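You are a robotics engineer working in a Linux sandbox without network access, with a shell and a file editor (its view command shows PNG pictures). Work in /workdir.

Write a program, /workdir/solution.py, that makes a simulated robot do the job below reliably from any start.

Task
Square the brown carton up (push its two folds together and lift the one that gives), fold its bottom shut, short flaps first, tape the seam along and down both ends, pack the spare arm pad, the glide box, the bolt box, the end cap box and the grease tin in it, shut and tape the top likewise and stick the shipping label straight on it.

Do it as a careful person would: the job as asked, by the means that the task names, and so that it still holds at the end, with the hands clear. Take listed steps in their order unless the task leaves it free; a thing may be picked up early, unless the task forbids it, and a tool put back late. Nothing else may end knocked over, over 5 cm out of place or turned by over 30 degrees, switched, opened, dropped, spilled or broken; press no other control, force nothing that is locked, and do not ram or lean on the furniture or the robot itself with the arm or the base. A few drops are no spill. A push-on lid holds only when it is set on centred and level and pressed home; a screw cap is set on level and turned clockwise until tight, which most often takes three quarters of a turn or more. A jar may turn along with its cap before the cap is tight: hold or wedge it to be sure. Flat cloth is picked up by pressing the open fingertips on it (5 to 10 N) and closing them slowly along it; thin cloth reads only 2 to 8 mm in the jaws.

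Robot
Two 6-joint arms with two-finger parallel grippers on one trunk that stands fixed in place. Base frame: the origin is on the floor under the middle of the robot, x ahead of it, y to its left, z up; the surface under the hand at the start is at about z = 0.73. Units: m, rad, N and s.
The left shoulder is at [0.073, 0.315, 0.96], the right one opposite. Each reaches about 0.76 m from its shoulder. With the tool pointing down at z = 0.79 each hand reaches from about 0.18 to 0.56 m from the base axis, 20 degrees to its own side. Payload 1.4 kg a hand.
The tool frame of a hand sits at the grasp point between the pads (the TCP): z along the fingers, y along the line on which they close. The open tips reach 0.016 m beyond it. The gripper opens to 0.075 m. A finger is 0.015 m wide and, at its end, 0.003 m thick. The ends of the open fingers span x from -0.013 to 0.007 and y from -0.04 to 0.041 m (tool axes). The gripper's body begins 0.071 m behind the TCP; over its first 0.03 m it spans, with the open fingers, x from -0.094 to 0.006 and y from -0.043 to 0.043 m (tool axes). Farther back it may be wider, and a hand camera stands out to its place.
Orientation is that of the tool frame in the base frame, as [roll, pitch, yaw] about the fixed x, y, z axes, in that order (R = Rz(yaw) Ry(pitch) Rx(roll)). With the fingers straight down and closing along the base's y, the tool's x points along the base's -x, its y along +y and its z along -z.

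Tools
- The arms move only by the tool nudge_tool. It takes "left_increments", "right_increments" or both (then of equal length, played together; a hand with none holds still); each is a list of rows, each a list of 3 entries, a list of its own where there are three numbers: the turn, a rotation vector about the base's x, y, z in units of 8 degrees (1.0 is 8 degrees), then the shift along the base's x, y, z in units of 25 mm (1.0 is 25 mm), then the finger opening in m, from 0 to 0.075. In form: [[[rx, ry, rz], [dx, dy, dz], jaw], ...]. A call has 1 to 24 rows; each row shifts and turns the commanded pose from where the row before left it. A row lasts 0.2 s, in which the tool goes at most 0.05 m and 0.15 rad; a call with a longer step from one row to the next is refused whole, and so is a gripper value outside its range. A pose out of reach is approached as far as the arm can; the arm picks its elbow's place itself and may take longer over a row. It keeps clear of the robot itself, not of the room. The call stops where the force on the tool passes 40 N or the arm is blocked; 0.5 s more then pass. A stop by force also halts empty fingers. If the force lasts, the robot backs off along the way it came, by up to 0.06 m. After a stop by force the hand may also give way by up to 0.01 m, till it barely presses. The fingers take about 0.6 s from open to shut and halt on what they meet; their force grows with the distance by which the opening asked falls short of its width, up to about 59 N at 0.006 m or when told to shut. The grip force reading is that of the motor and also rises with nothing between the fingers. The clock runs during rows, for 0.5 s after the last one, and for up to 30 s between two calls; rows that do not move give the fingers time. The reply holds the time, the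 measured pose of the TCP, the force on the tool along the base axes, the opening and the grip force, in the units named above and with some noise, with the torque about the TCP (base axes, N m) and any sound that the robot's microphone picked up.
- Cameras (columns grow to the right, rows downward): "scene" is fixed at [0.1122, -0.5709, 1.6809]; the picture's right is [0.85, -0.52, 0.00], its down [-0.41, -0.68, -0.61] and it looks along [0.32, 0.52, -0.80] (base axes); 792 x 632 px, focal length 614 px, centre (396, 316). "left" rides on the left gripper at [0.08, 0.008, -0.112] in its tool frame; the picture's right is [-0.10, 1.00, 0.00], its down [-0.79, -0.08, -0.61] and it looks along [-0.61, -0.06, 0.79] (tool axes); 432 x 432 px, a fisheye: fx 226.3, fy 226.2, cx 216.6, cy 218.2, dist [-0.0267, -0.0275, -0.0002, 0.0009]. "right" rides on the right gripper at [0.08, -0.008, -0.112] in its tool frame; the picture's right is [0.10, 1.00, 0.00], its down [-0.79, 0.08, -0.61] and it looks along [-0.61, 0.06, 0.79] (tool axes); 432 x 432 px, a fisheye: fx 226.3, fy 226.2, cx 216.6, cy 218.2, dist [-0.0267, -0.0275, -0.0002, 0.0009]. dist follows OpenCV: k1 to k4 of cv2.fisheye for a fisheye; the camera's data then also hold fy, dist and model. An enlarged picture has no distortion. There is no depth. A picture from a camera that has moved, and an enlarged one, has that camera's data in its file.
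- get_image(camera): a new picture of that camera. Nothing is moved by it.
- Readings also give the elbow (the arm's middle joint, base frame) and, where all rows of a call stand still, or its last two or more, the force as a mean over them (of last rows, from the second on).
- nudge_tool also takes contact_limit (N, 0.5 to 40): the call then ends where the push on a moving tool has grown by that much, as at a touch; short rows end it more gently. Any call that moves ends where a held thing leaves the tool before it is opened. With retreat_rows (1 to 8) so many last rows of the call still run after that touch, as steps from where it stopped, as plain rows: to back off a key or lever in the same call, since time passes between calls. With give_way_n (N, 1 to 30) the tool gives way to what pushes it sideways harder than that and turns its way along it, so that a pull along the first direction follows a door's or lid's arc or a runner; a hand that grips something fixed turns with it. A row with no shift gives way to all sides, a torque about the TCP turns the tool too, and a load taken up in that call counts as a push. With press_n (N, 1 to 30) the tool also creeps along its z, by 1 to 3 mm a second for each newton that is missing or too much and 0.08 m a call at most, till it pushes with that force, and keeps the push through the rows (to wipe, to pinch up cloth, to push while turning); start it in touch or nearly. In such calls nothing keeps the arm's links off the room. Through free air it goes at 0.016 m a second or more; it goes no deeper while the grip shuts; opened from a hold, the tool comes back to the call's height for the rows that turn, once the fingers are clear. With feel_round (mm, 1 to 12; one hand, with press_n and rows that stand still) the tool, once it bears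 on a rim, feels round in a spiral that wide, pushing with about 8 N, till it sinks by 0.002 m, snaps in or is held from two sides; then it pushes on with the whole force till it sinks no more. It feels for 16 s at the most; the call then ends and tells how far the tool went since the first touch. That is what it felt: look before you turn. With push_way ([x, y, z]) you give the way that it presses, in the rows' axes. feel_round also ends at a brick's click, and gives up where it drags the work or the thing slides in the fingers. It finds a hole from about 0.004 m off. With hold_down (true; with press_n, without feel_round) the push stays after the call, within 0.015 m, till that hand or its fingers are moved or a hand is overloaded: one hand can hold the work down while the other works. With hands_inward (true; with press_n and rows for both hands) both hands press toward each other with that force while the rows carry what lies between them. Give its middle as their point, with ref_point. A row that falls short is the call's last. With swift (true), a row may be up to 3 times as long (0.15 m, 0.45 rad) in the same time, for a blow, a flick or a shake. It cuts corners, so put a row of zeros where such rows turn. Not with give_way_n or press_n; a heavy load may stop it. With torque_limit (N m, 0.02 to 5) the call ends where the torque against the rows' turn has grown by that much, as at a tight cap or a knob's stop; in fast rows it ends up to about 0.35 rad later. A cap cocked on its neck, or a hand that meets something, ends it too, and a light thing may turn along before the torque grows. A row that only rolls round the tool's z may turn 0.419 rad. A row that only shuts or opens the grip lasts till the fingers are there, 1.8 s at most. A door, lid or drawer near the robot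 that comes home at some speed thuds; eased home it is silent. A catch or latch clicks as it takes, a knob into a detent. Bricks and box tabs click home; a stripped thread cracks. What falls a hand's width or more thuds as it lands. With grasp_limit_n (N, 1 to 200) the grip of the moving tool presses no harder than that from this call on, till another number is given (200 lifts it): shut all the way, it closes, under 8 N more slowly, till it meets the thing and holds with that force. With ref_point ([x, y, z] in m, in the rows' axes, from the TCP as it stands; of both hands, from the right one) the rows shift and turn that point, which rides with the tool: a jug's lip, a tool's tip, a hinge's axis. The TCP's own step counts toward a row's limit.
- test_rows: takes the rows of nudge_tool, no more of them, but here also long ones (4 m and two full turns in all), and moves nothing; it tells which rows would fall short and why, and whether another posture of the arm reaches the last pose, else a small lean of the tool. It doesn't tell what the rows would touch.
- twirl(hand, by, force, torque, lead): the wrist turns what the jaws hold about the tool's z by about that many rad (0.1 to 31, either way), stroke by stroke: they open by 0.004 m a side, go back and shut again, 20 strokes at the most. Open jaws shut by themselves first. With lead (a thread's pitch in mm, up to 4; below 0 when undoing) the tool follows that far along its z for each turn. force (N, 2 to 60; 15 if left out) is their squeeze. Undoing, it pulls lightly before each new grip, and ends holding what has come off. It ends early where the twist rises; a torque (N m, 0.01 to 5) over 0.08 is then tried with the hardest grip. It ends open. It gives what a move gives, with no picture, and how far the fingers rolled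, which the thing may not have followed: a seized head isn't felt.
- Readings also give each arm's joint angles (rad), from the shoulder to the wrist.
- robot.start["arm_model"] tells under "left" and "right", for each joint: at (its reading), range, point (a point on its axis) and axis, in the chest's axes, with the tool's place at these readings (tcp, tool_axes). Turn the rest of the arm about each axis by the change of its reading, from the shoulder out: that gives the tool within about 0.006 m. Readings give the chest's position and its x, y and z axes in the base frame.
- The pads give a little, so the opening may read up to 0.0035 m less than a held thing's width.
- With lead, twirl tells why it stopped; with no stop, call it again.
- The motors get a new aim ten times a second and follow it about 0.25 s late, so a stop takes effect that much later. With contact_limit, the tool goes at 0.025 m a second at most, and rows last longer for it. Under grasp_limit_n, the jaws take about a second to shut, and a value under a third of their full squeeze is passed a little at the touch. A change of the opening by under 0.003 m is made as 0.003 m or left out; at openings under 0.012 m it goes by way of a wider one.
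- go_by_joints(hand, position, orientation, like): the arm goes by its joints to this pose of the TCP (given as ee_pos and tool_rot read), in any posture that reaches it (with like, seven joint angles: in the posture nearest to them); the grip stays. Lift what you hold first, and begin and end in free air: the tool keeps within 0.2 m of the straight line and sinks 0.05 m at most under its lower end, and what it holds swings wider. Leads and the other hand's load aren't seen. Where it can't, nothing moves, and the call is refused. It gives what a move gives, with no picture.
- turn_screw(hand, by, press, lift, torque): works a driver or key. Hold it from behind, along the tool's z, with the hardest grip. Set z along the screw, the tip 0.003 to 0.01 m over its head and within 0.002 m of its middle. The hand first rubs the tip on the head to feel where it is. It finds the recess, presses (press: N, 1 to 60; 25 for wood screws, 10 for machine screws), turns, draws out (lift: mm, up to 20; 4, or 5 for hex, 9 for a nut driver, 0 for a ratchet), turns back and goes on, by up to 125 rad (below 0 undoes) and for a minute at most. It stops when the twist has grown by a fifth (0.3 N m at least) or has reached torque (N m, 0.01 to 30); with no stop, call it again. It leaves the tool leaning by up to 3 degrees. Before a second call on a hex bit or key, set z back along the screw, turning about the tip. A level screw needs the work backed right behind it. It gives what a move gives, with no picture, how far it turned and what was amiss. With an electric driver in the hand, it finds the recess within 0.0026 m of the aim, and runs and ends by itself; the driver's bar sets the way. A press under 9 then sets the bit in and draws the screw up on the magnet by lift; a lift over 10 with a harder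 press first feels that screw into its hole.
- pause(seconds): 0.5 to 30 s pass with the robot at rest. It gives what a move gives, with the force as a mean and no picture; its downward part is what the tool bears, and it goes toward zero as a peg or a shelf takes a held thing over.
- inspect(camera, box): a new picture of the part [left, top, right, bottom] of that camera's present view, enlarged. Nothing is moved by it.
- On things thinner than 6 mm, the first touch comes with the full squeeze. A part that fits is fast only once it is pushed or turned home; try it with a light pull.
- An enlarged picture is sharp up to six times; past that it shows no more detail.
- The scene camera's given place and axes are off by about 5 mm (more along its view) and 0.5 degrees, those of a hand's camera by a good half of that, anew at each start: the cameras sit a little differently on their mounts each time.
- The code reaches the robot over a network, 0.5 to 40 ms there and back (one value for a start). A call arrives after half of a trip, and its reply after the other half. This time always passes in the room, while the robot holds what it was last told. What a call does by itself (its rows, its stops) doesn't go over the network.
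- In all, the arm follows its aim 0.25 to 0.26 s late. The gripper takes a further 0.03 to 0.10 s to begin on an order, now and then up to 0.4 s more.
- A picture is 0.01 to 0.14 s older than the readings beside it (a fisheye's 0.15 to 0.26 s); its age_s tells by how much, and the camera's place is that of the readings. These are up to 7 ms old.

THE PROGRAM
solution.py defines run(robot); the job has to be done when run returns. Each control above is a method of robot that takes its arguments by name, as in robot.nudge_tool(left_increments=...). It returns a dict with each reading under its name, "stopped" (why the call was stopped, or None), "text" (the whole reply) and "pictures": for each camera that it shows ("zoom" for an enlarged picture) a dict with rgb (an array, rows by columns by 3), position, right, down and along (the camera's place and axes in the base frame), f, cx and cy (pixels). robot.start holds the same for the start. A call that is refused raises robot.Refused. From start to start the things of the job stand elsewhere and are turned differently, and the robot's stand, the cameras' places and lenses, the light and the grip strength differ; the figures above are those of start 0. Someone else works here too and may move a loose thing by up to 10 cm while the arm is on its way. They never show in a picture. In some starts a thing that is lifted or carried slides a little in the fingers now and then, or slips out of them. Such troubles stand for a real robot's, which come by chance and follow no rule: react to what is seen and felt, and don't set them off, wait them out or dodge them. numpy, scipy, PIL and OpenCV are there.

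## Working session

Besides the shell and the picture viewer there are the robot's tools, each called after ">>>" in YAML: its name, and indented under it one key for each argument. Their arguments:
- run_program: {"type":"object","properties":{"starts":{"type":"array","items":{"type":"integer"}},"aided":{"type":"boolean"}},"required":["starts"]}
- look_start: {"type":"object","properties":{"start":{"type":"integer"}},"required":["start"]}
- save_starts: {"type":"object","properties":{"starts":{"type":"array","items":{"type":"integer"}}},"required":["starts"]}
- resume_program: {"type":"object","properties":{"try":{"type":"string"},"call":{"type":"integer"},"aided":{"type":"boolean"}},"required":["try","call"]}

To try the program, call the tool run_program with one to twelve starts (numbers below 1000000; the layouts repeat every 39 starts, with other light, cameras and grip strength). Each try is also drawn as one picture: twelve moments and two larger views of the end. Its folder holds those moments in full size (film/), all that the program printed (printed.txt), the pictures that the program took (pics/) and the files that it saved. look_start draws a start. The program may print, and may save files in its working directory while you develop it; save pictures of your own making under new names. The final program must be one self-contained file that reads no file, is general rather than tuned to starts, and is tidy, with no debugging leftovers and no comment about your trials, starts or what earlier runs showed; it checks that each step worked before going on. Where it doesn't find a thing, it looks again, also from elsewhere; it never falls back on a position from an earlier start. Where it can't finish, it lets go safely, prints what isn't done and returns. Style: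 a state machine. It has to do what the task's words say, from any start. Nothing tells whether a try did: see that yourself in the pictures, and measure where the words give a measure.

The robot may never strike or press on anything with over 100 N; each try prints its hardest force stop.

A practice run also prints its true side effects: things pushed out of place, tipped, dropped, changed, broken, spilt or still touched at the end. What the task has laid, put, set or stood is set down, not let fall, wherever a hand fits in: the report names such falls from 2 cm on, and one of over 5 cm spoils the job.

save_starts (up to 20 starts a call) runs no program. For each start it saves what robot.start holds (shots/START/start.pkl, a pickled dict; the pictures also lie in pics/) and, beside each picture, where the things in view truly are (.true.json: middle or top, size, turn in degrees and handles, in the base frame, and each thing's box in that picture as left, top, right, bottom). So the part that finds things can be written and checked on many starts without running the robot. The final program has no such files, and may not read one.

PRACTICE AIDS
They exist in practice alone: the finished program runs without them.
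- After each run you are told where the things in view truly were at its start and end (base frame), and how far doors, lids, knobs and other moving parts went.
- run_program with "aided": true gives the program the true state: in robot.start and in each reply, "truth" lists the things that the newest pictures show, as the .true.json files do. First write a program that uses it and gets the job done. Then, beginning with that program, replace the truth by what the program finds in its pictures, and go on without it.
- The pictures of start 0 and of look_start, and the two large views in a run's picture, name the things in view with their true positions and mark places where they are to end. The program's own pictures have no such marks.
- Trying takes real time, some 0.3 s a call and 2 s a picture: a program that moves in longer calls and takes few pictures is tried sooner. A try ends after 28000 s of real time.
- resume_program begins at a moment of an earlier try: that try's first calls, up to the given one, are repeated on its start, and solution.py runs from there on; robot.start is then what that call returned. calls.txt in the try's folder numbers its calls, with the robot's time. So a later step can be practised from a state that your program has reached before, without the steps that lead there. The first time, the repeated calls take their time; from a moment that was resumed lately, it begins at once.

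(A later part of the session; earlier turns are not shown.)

```bash
cd /workdir; sed -n 276,422p src/job.py
```

```text
            aim -= 0.8 * too_high
        stop, grip, across = at('left'), at('right'), place[:3, 1]

        def press(force, openings, step=0.008):
            """Lifts the right fold under a push, and tells how much nearer the hands are than that push explains."""
            rights = [self.at_fold('right', place, *(grip + right_fold(a) + 0.00033 * force * Y)[1:]) for a in openings]
            arms.move(dict(left=self.at_fold('left', place, stop[1] - 0.00033 * force, stop[2] - 0.003), right=rights), step,
                      pushes=dict(left=-3 * Z - force * across, right=force * across))
            return np.linalg.norm(stop - grip) - np.linalg.norm(at('left') - at('right')) - 0.0008 * force

        most = min(17 + 4 * self.tries['squeeze'], 29)
        for force, opening in [(4, 2), (7, 3), (7, 11)] + [(force, 11) for force in np.linspace(10, most, most // 3 - 2)]:
            nearer = press(force, [opening])
            peek('f%d nearer %.1f' % (force, nearer * 1000))  # dev
            if nearer > 0.012:
                raise Trouble('a fingertip slipped off its fold')
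        for force, opening in ((12, 16), (10, 22), (7, 35)):
            nearer = press(force, [opening])
        peek('gave nearer %.1f' % (nearer * 1000))  # dev
        if nearer > 0.009:
            press(4, (40, 45, 50), 0.012)
            press(2, range(55, 86, 5), 0.012)
            peek('upright')  # dev
        press(0, range(80 if nearer > 0.009 else 30, 10, -10), 0.025)
        arms.ease_off(*HANDS)
        arms.move(dict(left=raised(arms.pose('left'), 0.04), right=shift(0.04 * Z - 0.015 * across) @ arms.pose('right')))
        guesses = [self.eyes.carton._replace(opening=a * DEG) for a in (4, 20)]
        if self.look_at_carton(*HANDS, guesses=guesses, opening=0.1).opening < 10 * DEG:
            raise Trouble("the carton didn't give")
        return 'square_up'

    def square_up(self):
        """Lifts the right fold till the carton is square, and on past that, so that it stays open."""
        arms, carton = self.arms, self.eyes.carton
        right, start = arms['right'], max(carton.opening / DEG - 5, 12)

        def held(place, opening, out=0.0):
            return right.eased(lambda lean: cradle(place, opening, lean, out), range(14, 60, 2))

        def on_top(opening, height=0.0):
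            return arms['left'].eased(lambda lean: on_back_wall(place, opening, lean, height), range(10, 60, 2))

        self.travel(dict(left=self.at_fold('left', carton.place, LEFT_FOLD + 0.008, 0.035),
                         right=raised(held(carton.place, start, 0.02), 0.02)), dict(left=0, right=CRADLE_JAW))
        place = self.look_at_carton(*HANDS, opening=0.05).place
        stop = self.touch_down(place, dict(left=LEFT_FOLD + 0.008))['left']
        arms.move(dict(right=held(place, start, 0.02)), 0.015)
        arms.move(dict(right=held(place, start, -0.005)), 0.01)
        place, across = place @ shift(0, stop[1] - LEFT_FOLD - 0.006, 0), place[:3, 1]
        arms.play(dict(right=[held(place, a) for a in np.arange(start + 3, 62, 4)]), pushes=dict(right=3 * across))
        arms.play(dict(right=[held(place, a) for a in range(62, 91, 4)]), pushes=dict(right=1.5 * across - 2 * Z))
        peek('ninety')  # dev
        arms.move(dict(left=self.at_fold('left', place, LEFT_FOLD + 0.006, 0.018), right=held(place, 90)), 0.008,
                  pushes=dict(left=0 * Z, right=1.5 * across - Z))
        place = place @ shift(0, np.clip(self.station()[1, 3] - place[1, 3], -0.16, 0), 0)
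        arms.move(dict(left=self.at_fold('left', place, LEFT_FOLD + 0.002, 0.018), right=held(place, 90)), 0.012)
        arms.move(dict(right=held(place, 92)), pushes=dict(right=1.5 * across - 3 * Z))
        self.expect(place=place, opening=np.pi / 2)
        arms.move(dict(left=[self.at_fold('left', place, LEFT_FOLD + 0.04, z) for z in (0.06, 0.21)] + [on_top(90, 0.03)]))
        carton = self.look_at_carton('left', opening=0.1)
        if carton.opening < 70 * DEG:
            raise Trouble('the fold slipped out of the jaws')
        place, across = carton.place, carton.place[:3, 1]
        arms.move(dict(left=on_top(carton.opening / DEG, -0.002)), 0.008)
        arms.stay(2, pushes=dict(left=across - 4 * Z))
        arms.move(dict(right=[shift(up * Z - out * across) @ right.goal for out, up in ((0.03, 0.02), (0.09, 0.07))]),
                  pushes=dict(right=0 * Z))
        arms.play(dict(left=[on_top(a) for a in range(92, 113, 4)]))
        arms.play(dict(left=[on_top(a) for a in range(116, 141, 4)]), pushes=dict(left=-Z))
        peek('over')  # dev
        arms.play(dict(left=[on_top(a, 0.006) for a in range(136, 102, -4)] + [on_top(100, 0.03), on_top(100, 0.07)]),
                  pushes=dict(left=0 * Z))
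        guesses = [self.eyes.carton._replace(opening=a * DEG) for a in (40, 60, 80, 100)]
        if not 60 * DEG < self.look_at_carton(*HANDS, guesses=guesses, opening=0.15).opening < 115 * DEG:
            raise Trouble("the carton doesn't stay square")
        return 'stand_up'

    def stand_up(self):
        """Takes the tube by its two short bottom flaps and stands it at the station, bottom up."""
        arms, carton, end = self.arms, self.eyes.carton, self.station()
        slopes = {h: arms[h].easiest(lambda s: pinch(h, carton.middle(), carton.opening, s, -0.015), range(30, 70, 2), 0.06)
                  for h in HANDS}
        self.travel({h: pinch(h, carton.middle(), carton.opening, slopes[h], -0.015) for h in HANDS}, dict(left=0.04, right=0.04))
        carton = self.look_at_carton(*HANDS, opening=0.1)
        for depth in (-0.01, PINCH_DEPTH):
            arms.move({h: pinch(h, carton.middle(), carton.opening, slopes[h], depth) for h in HANDS}, 0.012)
            arms.settle(*HANDS)
        arms.stay(5, jaws=dict(left=0, right=0), grasp_limit_n=20)
        say('pinch')  # dev
        start = level(*carton.middle()[:2, 3], heading(carton.place))

        def hold(hand, angle, lift):
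            return pinch(hand, tipped(start, end, angle, lift), np.pi / 2, slopes[hand])

        def carry(stages):
            arms.move({h: [hold(h, *stage) for stage in stages] for h in HANDS})
            say('carried')  # dev
            peek('carried')  # dev
            if min(map(arms.opening, HANDS)) < 0.001:
                raise Trouble('a flap slipped out of the jaws')

        carry([(a, 0.015) for a in range(4, 45, 4)] + [(48, 0.008), (50, 0)])
        for hand in HANDS:
            arms.stay(2, jaws={hand: 0.016})
            slopes[hand] = arms[hand].easiest(lambda s: [pinch(hand, tipped(start, end, a, 0.01), np.pi / 2, s) for a in (50, 90)],
                                              sorted(range(-40, 12, 4), key=lambda s: abs(s + 24)))
            arms.move({hand: hold(hand, 50, 0)})
            arms.stay(4, jaws={hand: 0})
        carry([(a, 0.006) for a in range(54, 91, 4)] + [(90, -0.002)])
        arms.stay(2, jaws=dict(left=0.03, right=0.03))
        arms.move({h: arms[h].above(arms[h].goal, 0.04) for h in HANDS})
        self.expect(place=end, stance=ON_FLAPS, opening=np.pi / 2)
        self.look_at_carton(*HANDS, opening=0.15)
        return 'fold_short'

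    def fold_short(self):
        """Folds the short flaps in, and keeps them bent well past flat till they hardly spring back."""
        arms, carton = self.arms, self.eyes.carton

        def at(hand, angle, *more):
            return arms[hand].eased(lambda lean: on_short_flap(hand, centre, angle, lean, *more))

        def reached(hand):
            _, y, z = apply(inv(centre), arms.tip(hand))
            inward, up = LENGTH / 2 - SIDE[hand] * y, z - CREASES[1]
            return (np.arctan2(inward, up) + np.arcsin(0.007 / np.hypot(inward, up))) / DEG

        centre, first = carton.centre(), dict(zip(HANDS, np.clip(carton.flaps[1::2] / DEG, 0, 80)))
        self.travel({h: at(h, first[h], 0.068, 0.025) for h in HANDS}, dict(left=0, right=0))
        centre = self.look_at_carton(*HANDS, opening=0.05).centre()
        arms.move({h: at(h, first[h], 0.068, 0.02) for h in HANDS})
        arms.play({h: [at(h, a) for a in np.linspace(first[h], 140, 29)] for h in HANDS})
        aim = dict(left=150, right=150)
        pushes = {h: 2.5 * unit(SIDE[h] * centre[:3, 1] - 0.8 * Z) for h in HANDS}
        for _ in range(4):
            arms.play({h: [at(h, aim[h])] * 3 for h in HANDS}, pushes=pushes)
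            peek('bend %.0f %.0f' % tuple(map(reached, HANDS)))  # dev
            if min(map(reached, HANDS)) > 147:
                break
            aim = {h: aim[h] + np.clip(151 - reached(h), 0, 8) for h in HANDS}
        arms.wait(30)
        peek('held')  # dev
        arms.play({h: [at(h, a) for a in range(140, 59, -10)] for h in HANDS}, pushes={h: 0 * Z for h in HANDS})
        self.expect(opening=np.pi / 2, flaps=vec(0, 90, 0, 90) * DEG)
        if self.look_at_carton(*HANDS, opening=0.03, flaps=0.1).flaps[1::2].min() < 80 * DEG:
            raise Trouble('a short flap springs up too far')
        return 'fold_long'
```

```bash
cd /workdir; cat src/arms.py
```

```text
# ---------------------------------------------------------------- moving

STIFFNESS = vec(80, 80, 80, 9.6, 9.6, 9.6)
FRICTION = vec(0.006, 0.021, 0.0165, 0.017, 0.02, 0.014)
# The plate that the arms stand on, the table, and the back of the table where the leaflet stands.
FIXED = [box(shift(-0.1, 0, 0.865), (0.45, 1.0, 0.05), GREY), box(shift(0.75, 0, TABLE - 0.05), (1.0, 3.0, 0.1), GREY),
         box(shift(0.85, 0, TABLE + 0.12), (0.26, 0.5, 0.24), GREY)]
ROOM, ELBOW_BENT = 0.025, vec(0, 0, 0.36, 0, 0, 0)


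class Trouble(Exception):
    """A step didn't go as it should."""


def find_way(start, end, allowed):
    """A short row of postures from start to end over allowed ones, found by growing a tree from each; or none."""
    def free(a, b):
        return all(map(allowed, np.linspace(b, a, int(np.abs(b - a).max() / 0.06) + 2)[:-1]))

    def nearest(tree, angles):
        return min(tree, key=lambda way: np.abs(way[-1] - angles).sum())

    if free(start, end):
        return [start, end]
    chance, trees = np.random.default_rng(0), ([[start]], [[end]])
    for k in range(1500):
        aim = np.clip(start + chance.random() * (end - start) + chance.normal(0, 0.6, 6), JOINT_LOW + ELBOW_BENT + 0.1, JOINT_HIGH - 0.1)
        way = nearest(trees[k % 2], aim)
        angles = way[-1] + (aim - way[-1]) * min(1, 0.3 / np.abs(aim - way[-1]).max())
        if free(way[-1], angles):
            trees[k % 2].append(way + [angles])
            back = nearest(trees[1 - k % 2], angles)
            if free(angles, back[-1]):
                break
    else:
        return []
    way = (way + [angles] + back[::-1])[::-1 if k % 2 else 1]
    for _ in range(40):
        i, j = np.sort(chance.choice(len(way) - 1, 2, replace=False))
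        a, b = (way[n] + chance.random() * (way[n + 1] - way[n]) for n in (i, j))
        if free(a, b):
            way = way[:i + 1] + [a, b] + way[j + 1:]
    short = way[:1]
    while len(way) > 1:
        way = way[max(n for n in range(1, len(way)) if n == 1 or free(way[0], way[n])):]
        short.append(way[0])
    return short


def stretched(poses, count):
    """So many poses along a row of them, after the first."""
    marks = np.linspace(0, len(poses) - 1.000001, count + 1)[1:]
    return [blend(poses[int(mark)], poses[int(mark) + 1], mark % 1) for mark in marks]


class Arm:
    """One arm: how its readings stray from the truth, what it was last told, and what it bears."""

    def __init__(self, hand, reply):
        self.hand, self.side = hand, SIDE[hand]
        self.stray, self.friction = np.zeros(9), np.array([FRICTION, FRICTION])
        self.jaw, self.held, self.point, self.lost = 0.075, None, TIP * Z, False
        self.start_over(reply)

    def start_over(self, reply):
        self.told = read_pose(reply, self.hand)
        self.goal = self.true_pose(inverse(self.hand, self.told)[0], self.stray)
        self.lead, self.push = np.zeros(6), np.zeros(3)

    def lag(self):
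        """How far friction keeps each joint behind its aim, after the way it went last."""
        return self.lead * np.where(self.lead > 0, *self.friction)

    def true_pose(self, angles, stray):
        """Where the tool is when the joints read these angles; stray holds six joint offsets and a shift."""
        return shift(stray[6:]) @ forward(self.hand, angles + stray[:6])[0]

    def set_stray(self, stray):
        self.goal, self.stray = self.true_pose(self.angles(self.goal)[0], stray), stray

    def angles(self, pose):
        """The joint readings at which the tool truly has this pose, and their margin to the joints' ends."""
        true, margin = inverse(self.hand, shift(-self.stray[6:]) @ pose)
        angles = true - self.stray[:6]
        return angles, min(margin, (angles - JOINT_LOW).min(), (JOINT_HIGH - angles).min())

    def margin(self, poses):
        """The least margin to the joints' ends of a pose or a list of them."""
        return min(self.angles(pose)[1] for pose in np.reshape(poses, (-1, 4, 4)))

    def easiest(self, make, options, margin=0.1):
        """The first option for which make gives poses well within reach, or else the one nearest to that."""
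        margins = []
        for option in options:
            margins.append(self.margin(make(option)))
            if margins[-1] >= margin:
                break
        return options[int(np.argmax(margins))]

    def eased(self, make, options=range(0, 60, 2), margin=0.1):
        """The pose that make gives for the easiest option."""
        return make(self.easiest(make, options, margin))

    def above(self, pose, height):
        return self.leant(raised(pose, height), 0.1, 50)

    def leant(self, pose, margin, most):
        """A pose leaning toward the shoulder about the working point, by as few degrees as give that margin."""
        if self.margin(pose) >= margin:
            return pose
        point = apply(pose, self.point)
        axis = unit(np.cross(point - SHOULDER[self.hand], Z))
        return self.eased(lambda lean: turn(lean * DEG * axis, point) @ pose, np.arange(0, most, 1), margin)

    def balls(self, angles, jaw, loaded=True):
        balls = arm_balls(self.hand, angles + self.stray[:6], jaw) + np.r_[self.stray[6:], 0]
        if self.held and loaded:
            balls = np.vstack([balls, moved(self.true_pose(angles, self.stray) @ self.held.pose, self.held.balls)])
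        return balls

    def sag(self, angles, push):
        """How far the soft joints give under a push and under the weight of what is held."""
        pose, points, axes = forward(self.hand, angles + self.stray[:6])
        torque = np.cross(axes, apply(pose, self.point) - points) @ push
        if self.held:
            torque += np.cross(axes, (pose @ self.held.pose)[:3, 3] - points) @ Z * self.held.weight
        return torque / STIFFNESS

    def route(self, goal, jaw, obstacles, other_arm=None):
        """Poses, a row apart, that take the arm to a goal with room to spare; none if no way is found."""
        def gaps(angles):
            balls = self.balls(angles, max(jaw, self.jaw))
            return vec(clearance(balls[UPPER_BALLS:], obstacles + FIXED), ball_gap(balls[:UPPER_BALLS], balls[ARM_BALLS:]),
                       1 if other_arm is None else ball_gap(balls, other_arm))

        def roomy(angles):
            need = np.min([gap + 0.04 * np.abs(angles - end).max() for end, gap in zip(ends, end_gaps)], 0)
            return (gaps(angles) > np.minimum(need, ROOM) - 0.004).all()

        ends = [self.angles(pose)[0] for pose in (self.goal, goal)]
        end_gaps = [gaps(end) for end in ends]
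        way, poses = find_way(*ends, roomy), []
        for a, b in zip(way, way[1:]):
            fine = [self.true_pose(angles, self.stray) for angles in np.linspace(a, b, 9)]
            count = max(pieces_between(p, q, 0.04 / 8, 0.135 / 8) for p, q in zip(fine, fine[1:]))
            poses += [self.true_pose(angles, self.stray) for angles in np.linspace(a, b, count + 1)[1:]]
        return poses


class Arms:
    """Moves both arms in true coordinates, making up for their stray, friction and softness."""

    def __init__(self, robot):
        self.robot, self.reply = robot, robot.start
        self.arm = {hand: Arm(hand, robot.start) for hand in HANDS}
        self.heard = []

    def __getitem__(self, hand):
        return self.arm[hand]

    def call(self, name, **arguments):
        try:
            self.reply = getattr(self.robot, name)(**arguments)
        except self.robot.Refused as refusal:
            raise Trouble(f'{name} was refused: {refusal}') from refusal
        self.heard.append(str(self.reply.get('heard') or ''))

    def read(self, hand):
        return inverse(hand, read_pose(self.reply, hand))[0]

    def pose(self, hand):
        return self[hand].true_pose(self.read(hand), self[hand].stray)

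    def tip(self, hand):
        return apply(self.pose(hand), self[hand].point)

    def opening(self, hand):
        return self.reply[hand + '_opening']

    def force(self, hand):
        """The push of a hand at rest, reckoned from how far its joints lag their aim."""
        arm, angles = self[hand], self.read(hand)
        lag = inverse(hand, arm.told)[0] - angles - arm.lag() - arm.sag(angles, np.zeros(3))
        give = np.column_stack([arm.sag(angles, way) - arm.sag(angles, 0 * way) for way in np.eye(3)])
        return np.linalg.lstsq(give / FRICTION[:, None], lag / FRICTION, rcond=None)[0]

    def play(self, paths, jaws=None, pushes=None, rest=2, **options):
        """Takes each hand through its poses, a row each; jaws and pushes are one value, or a list of one for each."""
        count = max(map(len, paths.values()))
        aims = {hand: self.aims(self[hand], path, (jaws or {}).get(hand), (pushes or {}).get(hand), count, rest)
                for hand, path in paths.items()}
        rows = {hand: [] for hand in paths}
        for k in range(count + rest):
            pieces = max(pieces_between(self[hand].told, aims[hand][k][0], 0.049, 0.148) for hand in paths)
            for hand in paths:
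                arm, (aim, jaw) = self[hand], aims[hand][k]
                spin = rotvec(aim[:3, :3] @ arm.told[:3, :3].T) / (8 * DEG * pieces)
                rows[hand] += [[spin.tolist(), ((aim - arm.told)[:3, 3] / (0.025 * pieces)).tolist(), jaw]] * pieces
                arm.told, arm.jaw = aim, jaw
        total = len(rows[hand])
        for part in np.array_split(np.arange(total), -(-total // 24)):
            self.call('nudge_tool', **{hand + '_increments': [rows[hand][k] for k in part] for hand in rows}, **options)
            if self.reply['stopped']:
                for hand in paths:
                    self[hand].start_over(self.reply)
                    self[hand].lost = True
                raise Trouble(self.reply['stopped'])

    @staticmethod
    def aims(arm, path, jaw, push, count, rest):
        """What the arm must be told, row by row, so that it follows a path with a push."""
        jaws = np.atleast_1d(arm.jaw if jaw is None else jaw)
        pushes = np.atleast_2d(arm.push if push is None else push)
        if len(pushes) == 1:
            pushes = np.linspace(arm.push, pushes[0], min(count, 4) + 1)[1:]
        last, aims = arm.angles(arm.goal)[0], []
        for k in range(count + rest):
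            arm.goal, arm.push = path[min(k, len(path) - 1)], pushes[min(k, len(pushes) - 1)]
            arm.goal = arm.leant(arm.goal, 0.03, 12)
            angles = arm.angles(arm.goal)[0]
            arm.lead, last = np.clip(arm.lead + (angles - last) / 0.004, -1, 1), angles
            aim = angles + arm.lag() + arm.sag(angles, arm.push)
            aim = np.clip(aim, JOINT_LOW + ELBOW_BENT + 0.004, JOINT_HIGH - 0.004)
            aims.append((forward(arm.hand, aim)[0], float(jaws[min(k, len(jaws) - 1)])))
        return aims

    def move(self, goals, step=0.03, **rest):
        """Takes each hand straight to a pose, or through a list of them, keeping pace with the other hand."""
        ways = {hand: [self[hand].goal] + (goal if isinstance(goal, list) else [goal]) for hand, goal in goals.items()}
        paths = {hand: [] for hand in ways}
        for k in range(1, max(map(len, ways.values()))):
            legs = {hand: (way[min(k - 1, len(way) - 1)], way[min(k, len(way) - 1)]) for hand, way in ways.items()}
            count = max(pieces_between(a, b, step, 0.12) for a, b in legs.values())
            for hand, (a, b) in legs.items():
                paths[hand] += [blend(a, b, (i + 1) / count) for i in range(count)]
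        self.play(paths, **rest)

    def stay(self, rows=1, jaws=None, pushes=None, **options):
        """Changes the jaws or the pushes where the hands stand."""
        self.play({hand: [self[hand].goal] * rows for hand in {**(jaws or {}), **(pushes or {})}}, jaws, pushes, **options)

    def ease_off(self, *hands):
        """Takes the pushes off, and lets the hands stay where they have got to."""
        self.play({hand: [self.pose(hand)] * 2 for hand in hands}, pushes={hand: 0 * Z for hand in hands}, rest=0)

    def wait(self, seconds):
        self.call('pause', seconds=seconds)

    def settle(self, *hands):
        """Takes out what friction has left of the way, in free air."""
        for _ in range(2):
            paths = {}
            for hand in hands:
                arm = self[hand]
                error = arm.angles(arm.goal)[0] - self.read(hand)
                off = np.abs(error) > 0.005
                if off.any():
                    learnt = off * error * np.array([arm.lead == 1, arm.lead == -1]) * arm.lead
                    arm.friction = np.clip(arm.friction + learnt, -0.01, 0.05)
                    arm.lead = np.where(off, np.sign(error), arm.lead)
                    paths[hand] = [arm.goal]
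            if paths:
                self.play(paths)

    def anchor(self, hand):
        """Makes the arm's command known again after a stop, by naming the present pose outright."""
        arm, reply = self[hand], self.reply
        self.call('go_by_joints', hand=hand, position=reply[hand + '_ee_pos'], orientation=reply[hand + '_tool_rot'],
                  like=reply[hand + '_joint angles'])
        arm.start_over(reply)
        arm.lost = False

    def travel(self, goals, obstacles, jaws=None):
        """Takes the hands through free air to poses, round whatever is in the way: together if they can, else in turn."""
        jaws = {hand: (jaws or {}).get(hand, self[hand].jaw) for hand in HANDS}
        if any(self[hand].margin(goal) < -0.05 for hand, goal in goals.items()):
            raise Trouble("a hand can't reach its place")

        def balls(hand, pose):
            return self[hand].balls(self[hand].angles(pose)[0], max(jaws[hand], self[hand].jaw))

        ends = {hand: (self[hand].goal, goals.get(hand, self[hand].goal)) for hand in HANDS}
        ways = {hand: self[hand].route(ends[hand][1], jaws[hand], obstacles) for hand in HANDS}
        if all(ways.values()):
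            count = max(map(len, ways.values()))
            ways = {hand: stretched([self[hand].goal] + way, count) for hand, way in ways.items()}
            need = min(ROOM, *(ball_gap(*map(balls, HANDS, pair)) for pair in zip(*ends.values()))) - 0.004
            if all(ball_gap(*map(balls, HANDS, pair)) > need for pair in zip(*ways.values())):
                return self.follow({hand: ways[hand] for hand in goals}, jaws)
        for one, other in (HANDS, HANDS[::-1]):
            ways = {one: self[one].route(ends[one][1], jaws[one], obstacles, balls(other, ends[other][0])),
                    other: self[other].route(ends[other][1], jaws[other], obstacles, balls(one, ends[one][1]))}
            if all(ways.values()):
                for hand in [hand for hand in ways if hand in goals]:
                    self.follow({hand: ways[hand]}, jaws)
                return None
        raise Trouble('no free way for the arms')

    def follow(self, ways, jaws):
        """Plays ways through free air; there an arm that was stopped earlier learns its command anew."""
        for hand in ways:
            self[hand].friction = (self[hand].friction + FRICTION) / 2
        self.play(ways, jaws)
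        for hand, way in ways.items():
            if self[hand].lost:
                self.anchor(hand)
                self.move({hand: way[-1]})
```

```bash
cd /workdir; cat src/poses.py src/shapes.py
```

```text
# ---------------------------------------------------------------- where the hands go

LEFT_FOLD, RIGHT_FOLD = LENGTH / 2, -LENGTH / 2 - WIDTH
LID, END, CRADLE_JAW, PINCH_DEPTH = CREASES[0] + CARD, LENGTH / 2 + CARD, 0.06, 0.018
PINCHED = CREASES[1] + FLAP - PINCH_DEPTH
CARRYING_GRIP = tool((-0.075, -0.015, -0.004), (np.tan(10 * DEG), 0, -1), -X)
TAPING_GRIP = tool((-0.075, -0.015, -0.004), (np.tan(12 * DEG), 0, -1), X)
GUN_BALLS = np.vstack([chain((-0.14, -0.015, 0), (-0.03, -0.015, 0), 0.019, 6),
                       chain(ROLLER - 0.016 * Z, ROLLER + 0.016 * Z, 0.014, 3), [[0.11, -0.025, 0, 0.028]],
                       [(0.036 + 0.03 * np.cos(a), 0.0095 + 0.03 * np.sin(a), 0, 0.028) for a in np.arange(8) * np.pi / 4]])
# Views for matching arms and cameras: the fingertips from the carton's middle, forward lean, inward tilt, roll.
SURVEY = (((-0.03, 0.17, 0.045), 10, 30, 0), ((0.0, 0.13, 0.12), 20, 40, 85), ((0.0, 0.26, 0.16), 10, -15, -70),
          ((-0.06, 0.14, 0.17), 55, 10, 20), ((-0.02, 0.33, 0.15), 10, 0, 10))


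def slanted(hand, place, point, lean, tilt, camera=-X):
    """Fingertips at a point of a place, pointing down, ahead by lean and toward the other hand by tilt (degrees)."""
    return place @ poke(point, (np.tan(lean * DEG), -SIDE[hand] * np.tan(tilt * DEG), -1), camera)


def park(hand):
    return slanted(hand, np.eye(4), (0.335, SIDE[hand] * 0.42, 0.985), 14, 6)


def survey_pose(hand, middle, view, more):
    (x, y, z), lean, tilt, roll = view
    pose = slanted(hand, level(min(middle[0], 0.44), middle[1], 0), (x, SIDE[hand] * y, z), lean + more, tilt)
    return pose @ turn(SIDE[hand] * roll * DEG * Z)


def right_fold(opening):
    """How far the right fold goes left and up as the lying carton opens (degrees)."""
    a = opening * DEG
    return WIDTH * vec(0, np.cos(FLAT) - np.cos(a), np.sin(a) - np.sin(FLAT)) - CARD * np.sin(a) * Y


def cradle(place, opening, lean, out=0.0):
    """The right hand's open jaws over the lying carton's upper right corner."""
    tilt = np.interp(opening, (40, 90), (25, 32))
    sin, cos = np.sin(tilt * DEG), np.cos(tilt * DEG)
    sunk = np.interp(opening, (60, 90), (1, 0)) * CRADLE_JAW * sin * sin / cos
    corner = vec(0, RIGHT_FOLD, 0.014) + right_fold(opening)
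    return slanted('right', place, corner + (0, CRADLE_JAW / 2 * cos + sunk - out, -CRADLE_JAW / 2 * sin), lean, tilt)


def on_back_wall(place, opening, lean, height=0.0):
    """The left fingertips on top of the lying carton."""
    a = opening * DEG
    return slanted('left', place, (0, -0.03 - WIDTH * np.cos(a), CARD + (CARD + WIDTH) * np.sin(a) + height), lean, 15)


def pinch(hand, middle, opening, slope, depth=PINCH_DEPTH):
    """Jaws round the edge of a short flap of the open tube, sloping down to the front wall by so many degrees."""
    wall = middle @ wall_frames(opening)[2 - SIDE[hand]]
    way = vec(np.cos(slope * DEG), -SIDE[hand] * np.sin(slope * DEG), 0)
    return wall @ poke((depth - CREASES[1] - FLAP, 0, 0), way, -SIDE[hand] * Y)


def tipped(start, end, angle, lift):
    """The tube's middle on its way from lying at start to standing at end, as it turns over its far flaps' edges."""
    first, a = apply(start, -PINCHED * X), angle * DEG
    spot = [np.interp(angle, (0, 50, 90), way) for way in zip(first, (0.375, end[1, 3]), end[:2, 3])]
    yaw = np.interp(angle, (0, 50, 90), (heading(start), 0, heading(end)))
    z = TABLE + (PINCHED + CREASES[0] + FLAP) * np.sin(a) + (WIDTH / 2 + CARD) * np.cos(a) + lift
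    return level(spot[0], spot[1], yaw, z) @ turn(a * Y) @ shift(PINCHED * X)


def on_flap(angle, reach, half, crease, off):
    """How far from the standing carton's middle, and how high over it, fingertips are that touch a flap."""
    sin, cos = np.sin(angle * DEG), np.cos(angle * DEG)
    return half - reach * sin + off * cos, crease + reach * cos + off * sin


def on_short_flap(hand, centre, angle, lean, reach=None, off=0.007):
    y, z = on_flap(angle, reach or np.interp(angle, (0, 60, 140), (0.068, 0.062, 0.054)), LENGTH / 2, CREASES[1], off)
    return slanted(hand, centre, (-0.015, SIDE[hand] * y, z), lean, np.interp(angle, (90, 140), (25, 5)))


def on_long_flap(hand, centre, angle, reach, lean, off=0.007):
    """The left hand works the back flap and the right hand the front one."""
    x, z = on_flap(angle, reach, WIDTH / 2, CREASES[0], off)
    if hand == 'left':
        return slanted(hand, centre, (x, 0.06, z), lean, 45, Y)
    return slanted(hand, centre, (-x, 0.06, z), 35 + lean / 2, 30)


def on_both_flaps(centre, angle):
    """The left hand's pose and opening for holding both long flaps down."""
    x, z = on_flap(angle, 0.064, WIDTH / 2, CREASES[0], 0.007)
    return slanted('left', centre, (0, 0.06, z), 0, 45, Y), min(0.075, 2 * x - 0.003)


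def brace(centre, height):
    """The left fingertips on the shut carton, beside the gun's way."""
    return slanted('left', centre, (0.06, 0.08, LID + height), -35, 55, Y)


def rolling(centre, y, z, pitch):
    """The gun with its roller at a point over the seam, trailing its nose, which points down by so many degrees."""
    return centre @ shift(0, y, z) @ turn(-np.pi / 2 * Z) @ turn(pitch * DEG * Y) @ turn(np.pi / 2 * X) @ shift(-ROLLER)


def on_long_wall(hand, place, height, swing, out=0.0):
    """Shut fingertips against the middle of a long wall of the standing carton, swung along it by so many degrees."""
    side, sin, cos = SIDE[hand], np.sin(50 * DEG), np.cos(50 * DEG)
    way = vec(-side * cos, -side * sin * np.sin(swing * DEG), -sin * np.cos(swing * DEG))
    pose = place @ poke((side * (WIDTH / 2 + 0.009 + out), 0, height), way, -place[0, :3])
    return pose @ turn(dict(left=20, right=60)[hand] * DEG * Z)


def label_grip(slope, yaw):
    """Jaws round the near end of the label, sloping down and turned to the left by so many degrees."""
    return shift(-0.039 * X) @ turn(yaw * DEG * Z) @ poke(0 * X, (1, 0, -np.tan(slope * DEG)), -Y)


# ---------------------------------------------------------------- the things, as boxes and discs

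TABLE, BOARD = 0.73, 0.012
LENGTH, WIDTH, CARD, FLAP, SLOT = 0.24, 0.17, 0.004, 0.086, 0.007
CREASES = (0.051, 0.047)
ROLLER, ROLLER_RADIUS = vec(0.1415, -0.0505, 0.002), 0.012
GREY, BROWN, WOOD, AMBER, RED, BLUE, GREEN, BLACK, WHITE = range(9)
LYING, ON_FLAPS, ON_BOTTOM = range(3)

Part = namedtuple('Part', 'pose half colour disc')


def box(pose, size, colour):
    return Part(pose, np.asarray(size, float) / 2, colour, False)


def disc(pose, diameter, height, colour):
    return Part(pose, vec(diameter, diameter, height) / 2, colour, True)


def placed(pose, parts):
    return [part._replace(pose=pose @ part.pose) for part in parts]


def level(x, y, yaw, z=TABLE):
    return frame(rot(yaw * Z), (x, y, z))


def heading(pose):
    return np.arctan2(pose[1, 0], pose[0, 0])


def slid(pose, x):
    """A pose shifted by x[:2] on the table and turned by x[2] about its own upright."""
    return shift(x[0], x[1], 0) @ turn(x[2] * Z, pose[:3, 3]) @ pose


# Each thing's frame lies under it, on what it stands on; the gun's lies in its middle, with x toward its nose.
SHAPES = {
    'order board': [box(shift(0, 0, BOARD / 2), (0.34, 0.2, BOARD), WOOD)],
    'packing board': [box(shift(0, 0, BOARD / 2), (0.34, 0.28, BOARD), WOOD)],
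    'spare arm pad': [box(shift(0, 0, 0.012), (0.158, 0.047, 0.023), BLACK)],
    'glide box': [box(shift(0, 0, 0.019), (0.075, 0.05, 0.038), BLUE)],
    'bolt box': [box(shift(0, 0, 0.015), (0.06, 0.04, 0.03), RED)],
    'end cap box': [box(shift(0, 0, 0.017), (0.055, 0.04, 0.034), AMBER)],
    'grease tin': [disc(shift(0, 0, 0.015), 0.052, 0.03, GREEN)],
    'feeder': [box(shift(0, 0, 0.037), (0.106, 0.119, 0.074), BLACK)],
    'label': [box(np.eye(4), (0.114, 0.076, 0.001), WHITE)],
    'gun': [disc(shift(0.036, 0.0095, 0.002), 0.107, 0.047, AMBER), disc(shift(0.036, 0.0095, 0.006), 0.072, 0.04, RED),
            box(shift(-0.089, -0.016, 0.001), (0.125, 0.02, 0.027), RED), disc(shift(ROLLER), 0.024, 0.047, AMBER),
            disc(shift(ROLLER + 0.001 * Z), 0.022, 0.05, BLACK),
            box(shift(0.1137, 0.0007, 0.002) @ turn(-49.6 * DEG * Z), (0.114, 0.001, 0.047), AMBER)],
}
GUN_HEIGHT, LABEL_ON_FEEDER = 0.029, shift(-0.031, 0, 0.075)


def wall_frames(opening):
    """The frames of the front, left, back and right wall: x along the tube, y along the wall, z inward.

    They are given from the tube's middle, with y toward the left wall and z toward the back wall."""
    rise = WIDTH * vec(0, -np.cos(opening), np.sin(opening))
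    corners = np.array([-LENGTH * Y - rise, LENGTH * Y - rise, LENGTH * Y + rise, -LENGTH * Y + rise]) / 2
    frames = []
    for a, b in zip(corners, np.roll(corners, -1, 0)):
        along = unit(b - a)
        inward = vec(0, -along[2], along[1])
        frames.append(frame(np.column_stack([X, along, inward]), (a + b) / 2 - inward * CARD / 2))
    return frames


class Carton(namedtuple('Carton', 'place stance opening flaps')):
    """The carton. Its place lies on the table, under the front wall when it lies and else under its middle, with y
    along the long walls. The flaps' angles are those of the end that faces the robot or faces up."""

    def middle(self):
        if self.stance == LYING:
            return self.place @ shift(0, 0, CARD / 2) @ inv(wall_frames(self.opening)[0])
        height = CREASES[0] + (FLAP if self.stance == ON_FLAPS else CARD)
        return self.place @ shift(0, 0, height) @ turn(np.pi / 2 * Y)

    def centre(self):
        """The standing carton's middle, with z up."""
        return raised(self.place, self.middle()[2, 3] - TABLE)

    def parts(self):
        parts, far_end = [], np.pi / 2 if self.stance == ON_BOTTOM else 0.0
        for i, wall in enumerate(wall_frames(self.opening)):
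            span, crease = (LENGTH, WIDTH)[i % 2], CREASES[i % 2]
            parts.append(box(wall, (2 * crease, span, CARD), BROWN))
            for end, angle in ((-1, self.flaps[i]), (1, far_end)):
                hinge = wall @ shift(end * crease, 0, CARD / 2) @ turn(-end * angle * Y)
                parts.append(box(hinge @ shift(end * FLAP / 2, 0, -CARD / 2), (FLAP, span - SLOT, CARD), BROWN))
        return placed(self.middle(), parts)


def clearance(balls, parts):
    """The least gap between any of the balls and any of the parts."""
    if not parts:
        return 1.0
    poses, half = np.array([part.pose for part in parts]), np.array([part.half for part in parts])
    local = np.einsum('pji,pbj->pbi', poses[:, :3, :3], balls[:, :3] - poses[:, None, :3, 3])
    beyond = np.abs(local) - half[:, None]
    discs = np.array([part.disc for part in parts])
    beyond[discs, :, 0] = np.hypot(local[discs, :, 0], local[discs, :, 1]) - half[discs, :1]
    beyond[discs, :, 1] = -1
    return (np.linalg.norm(np.maximum(beyond, 0), axis=2) + np.minimum(beyond.max(2), 0) - balls[:, 3]).min()
```

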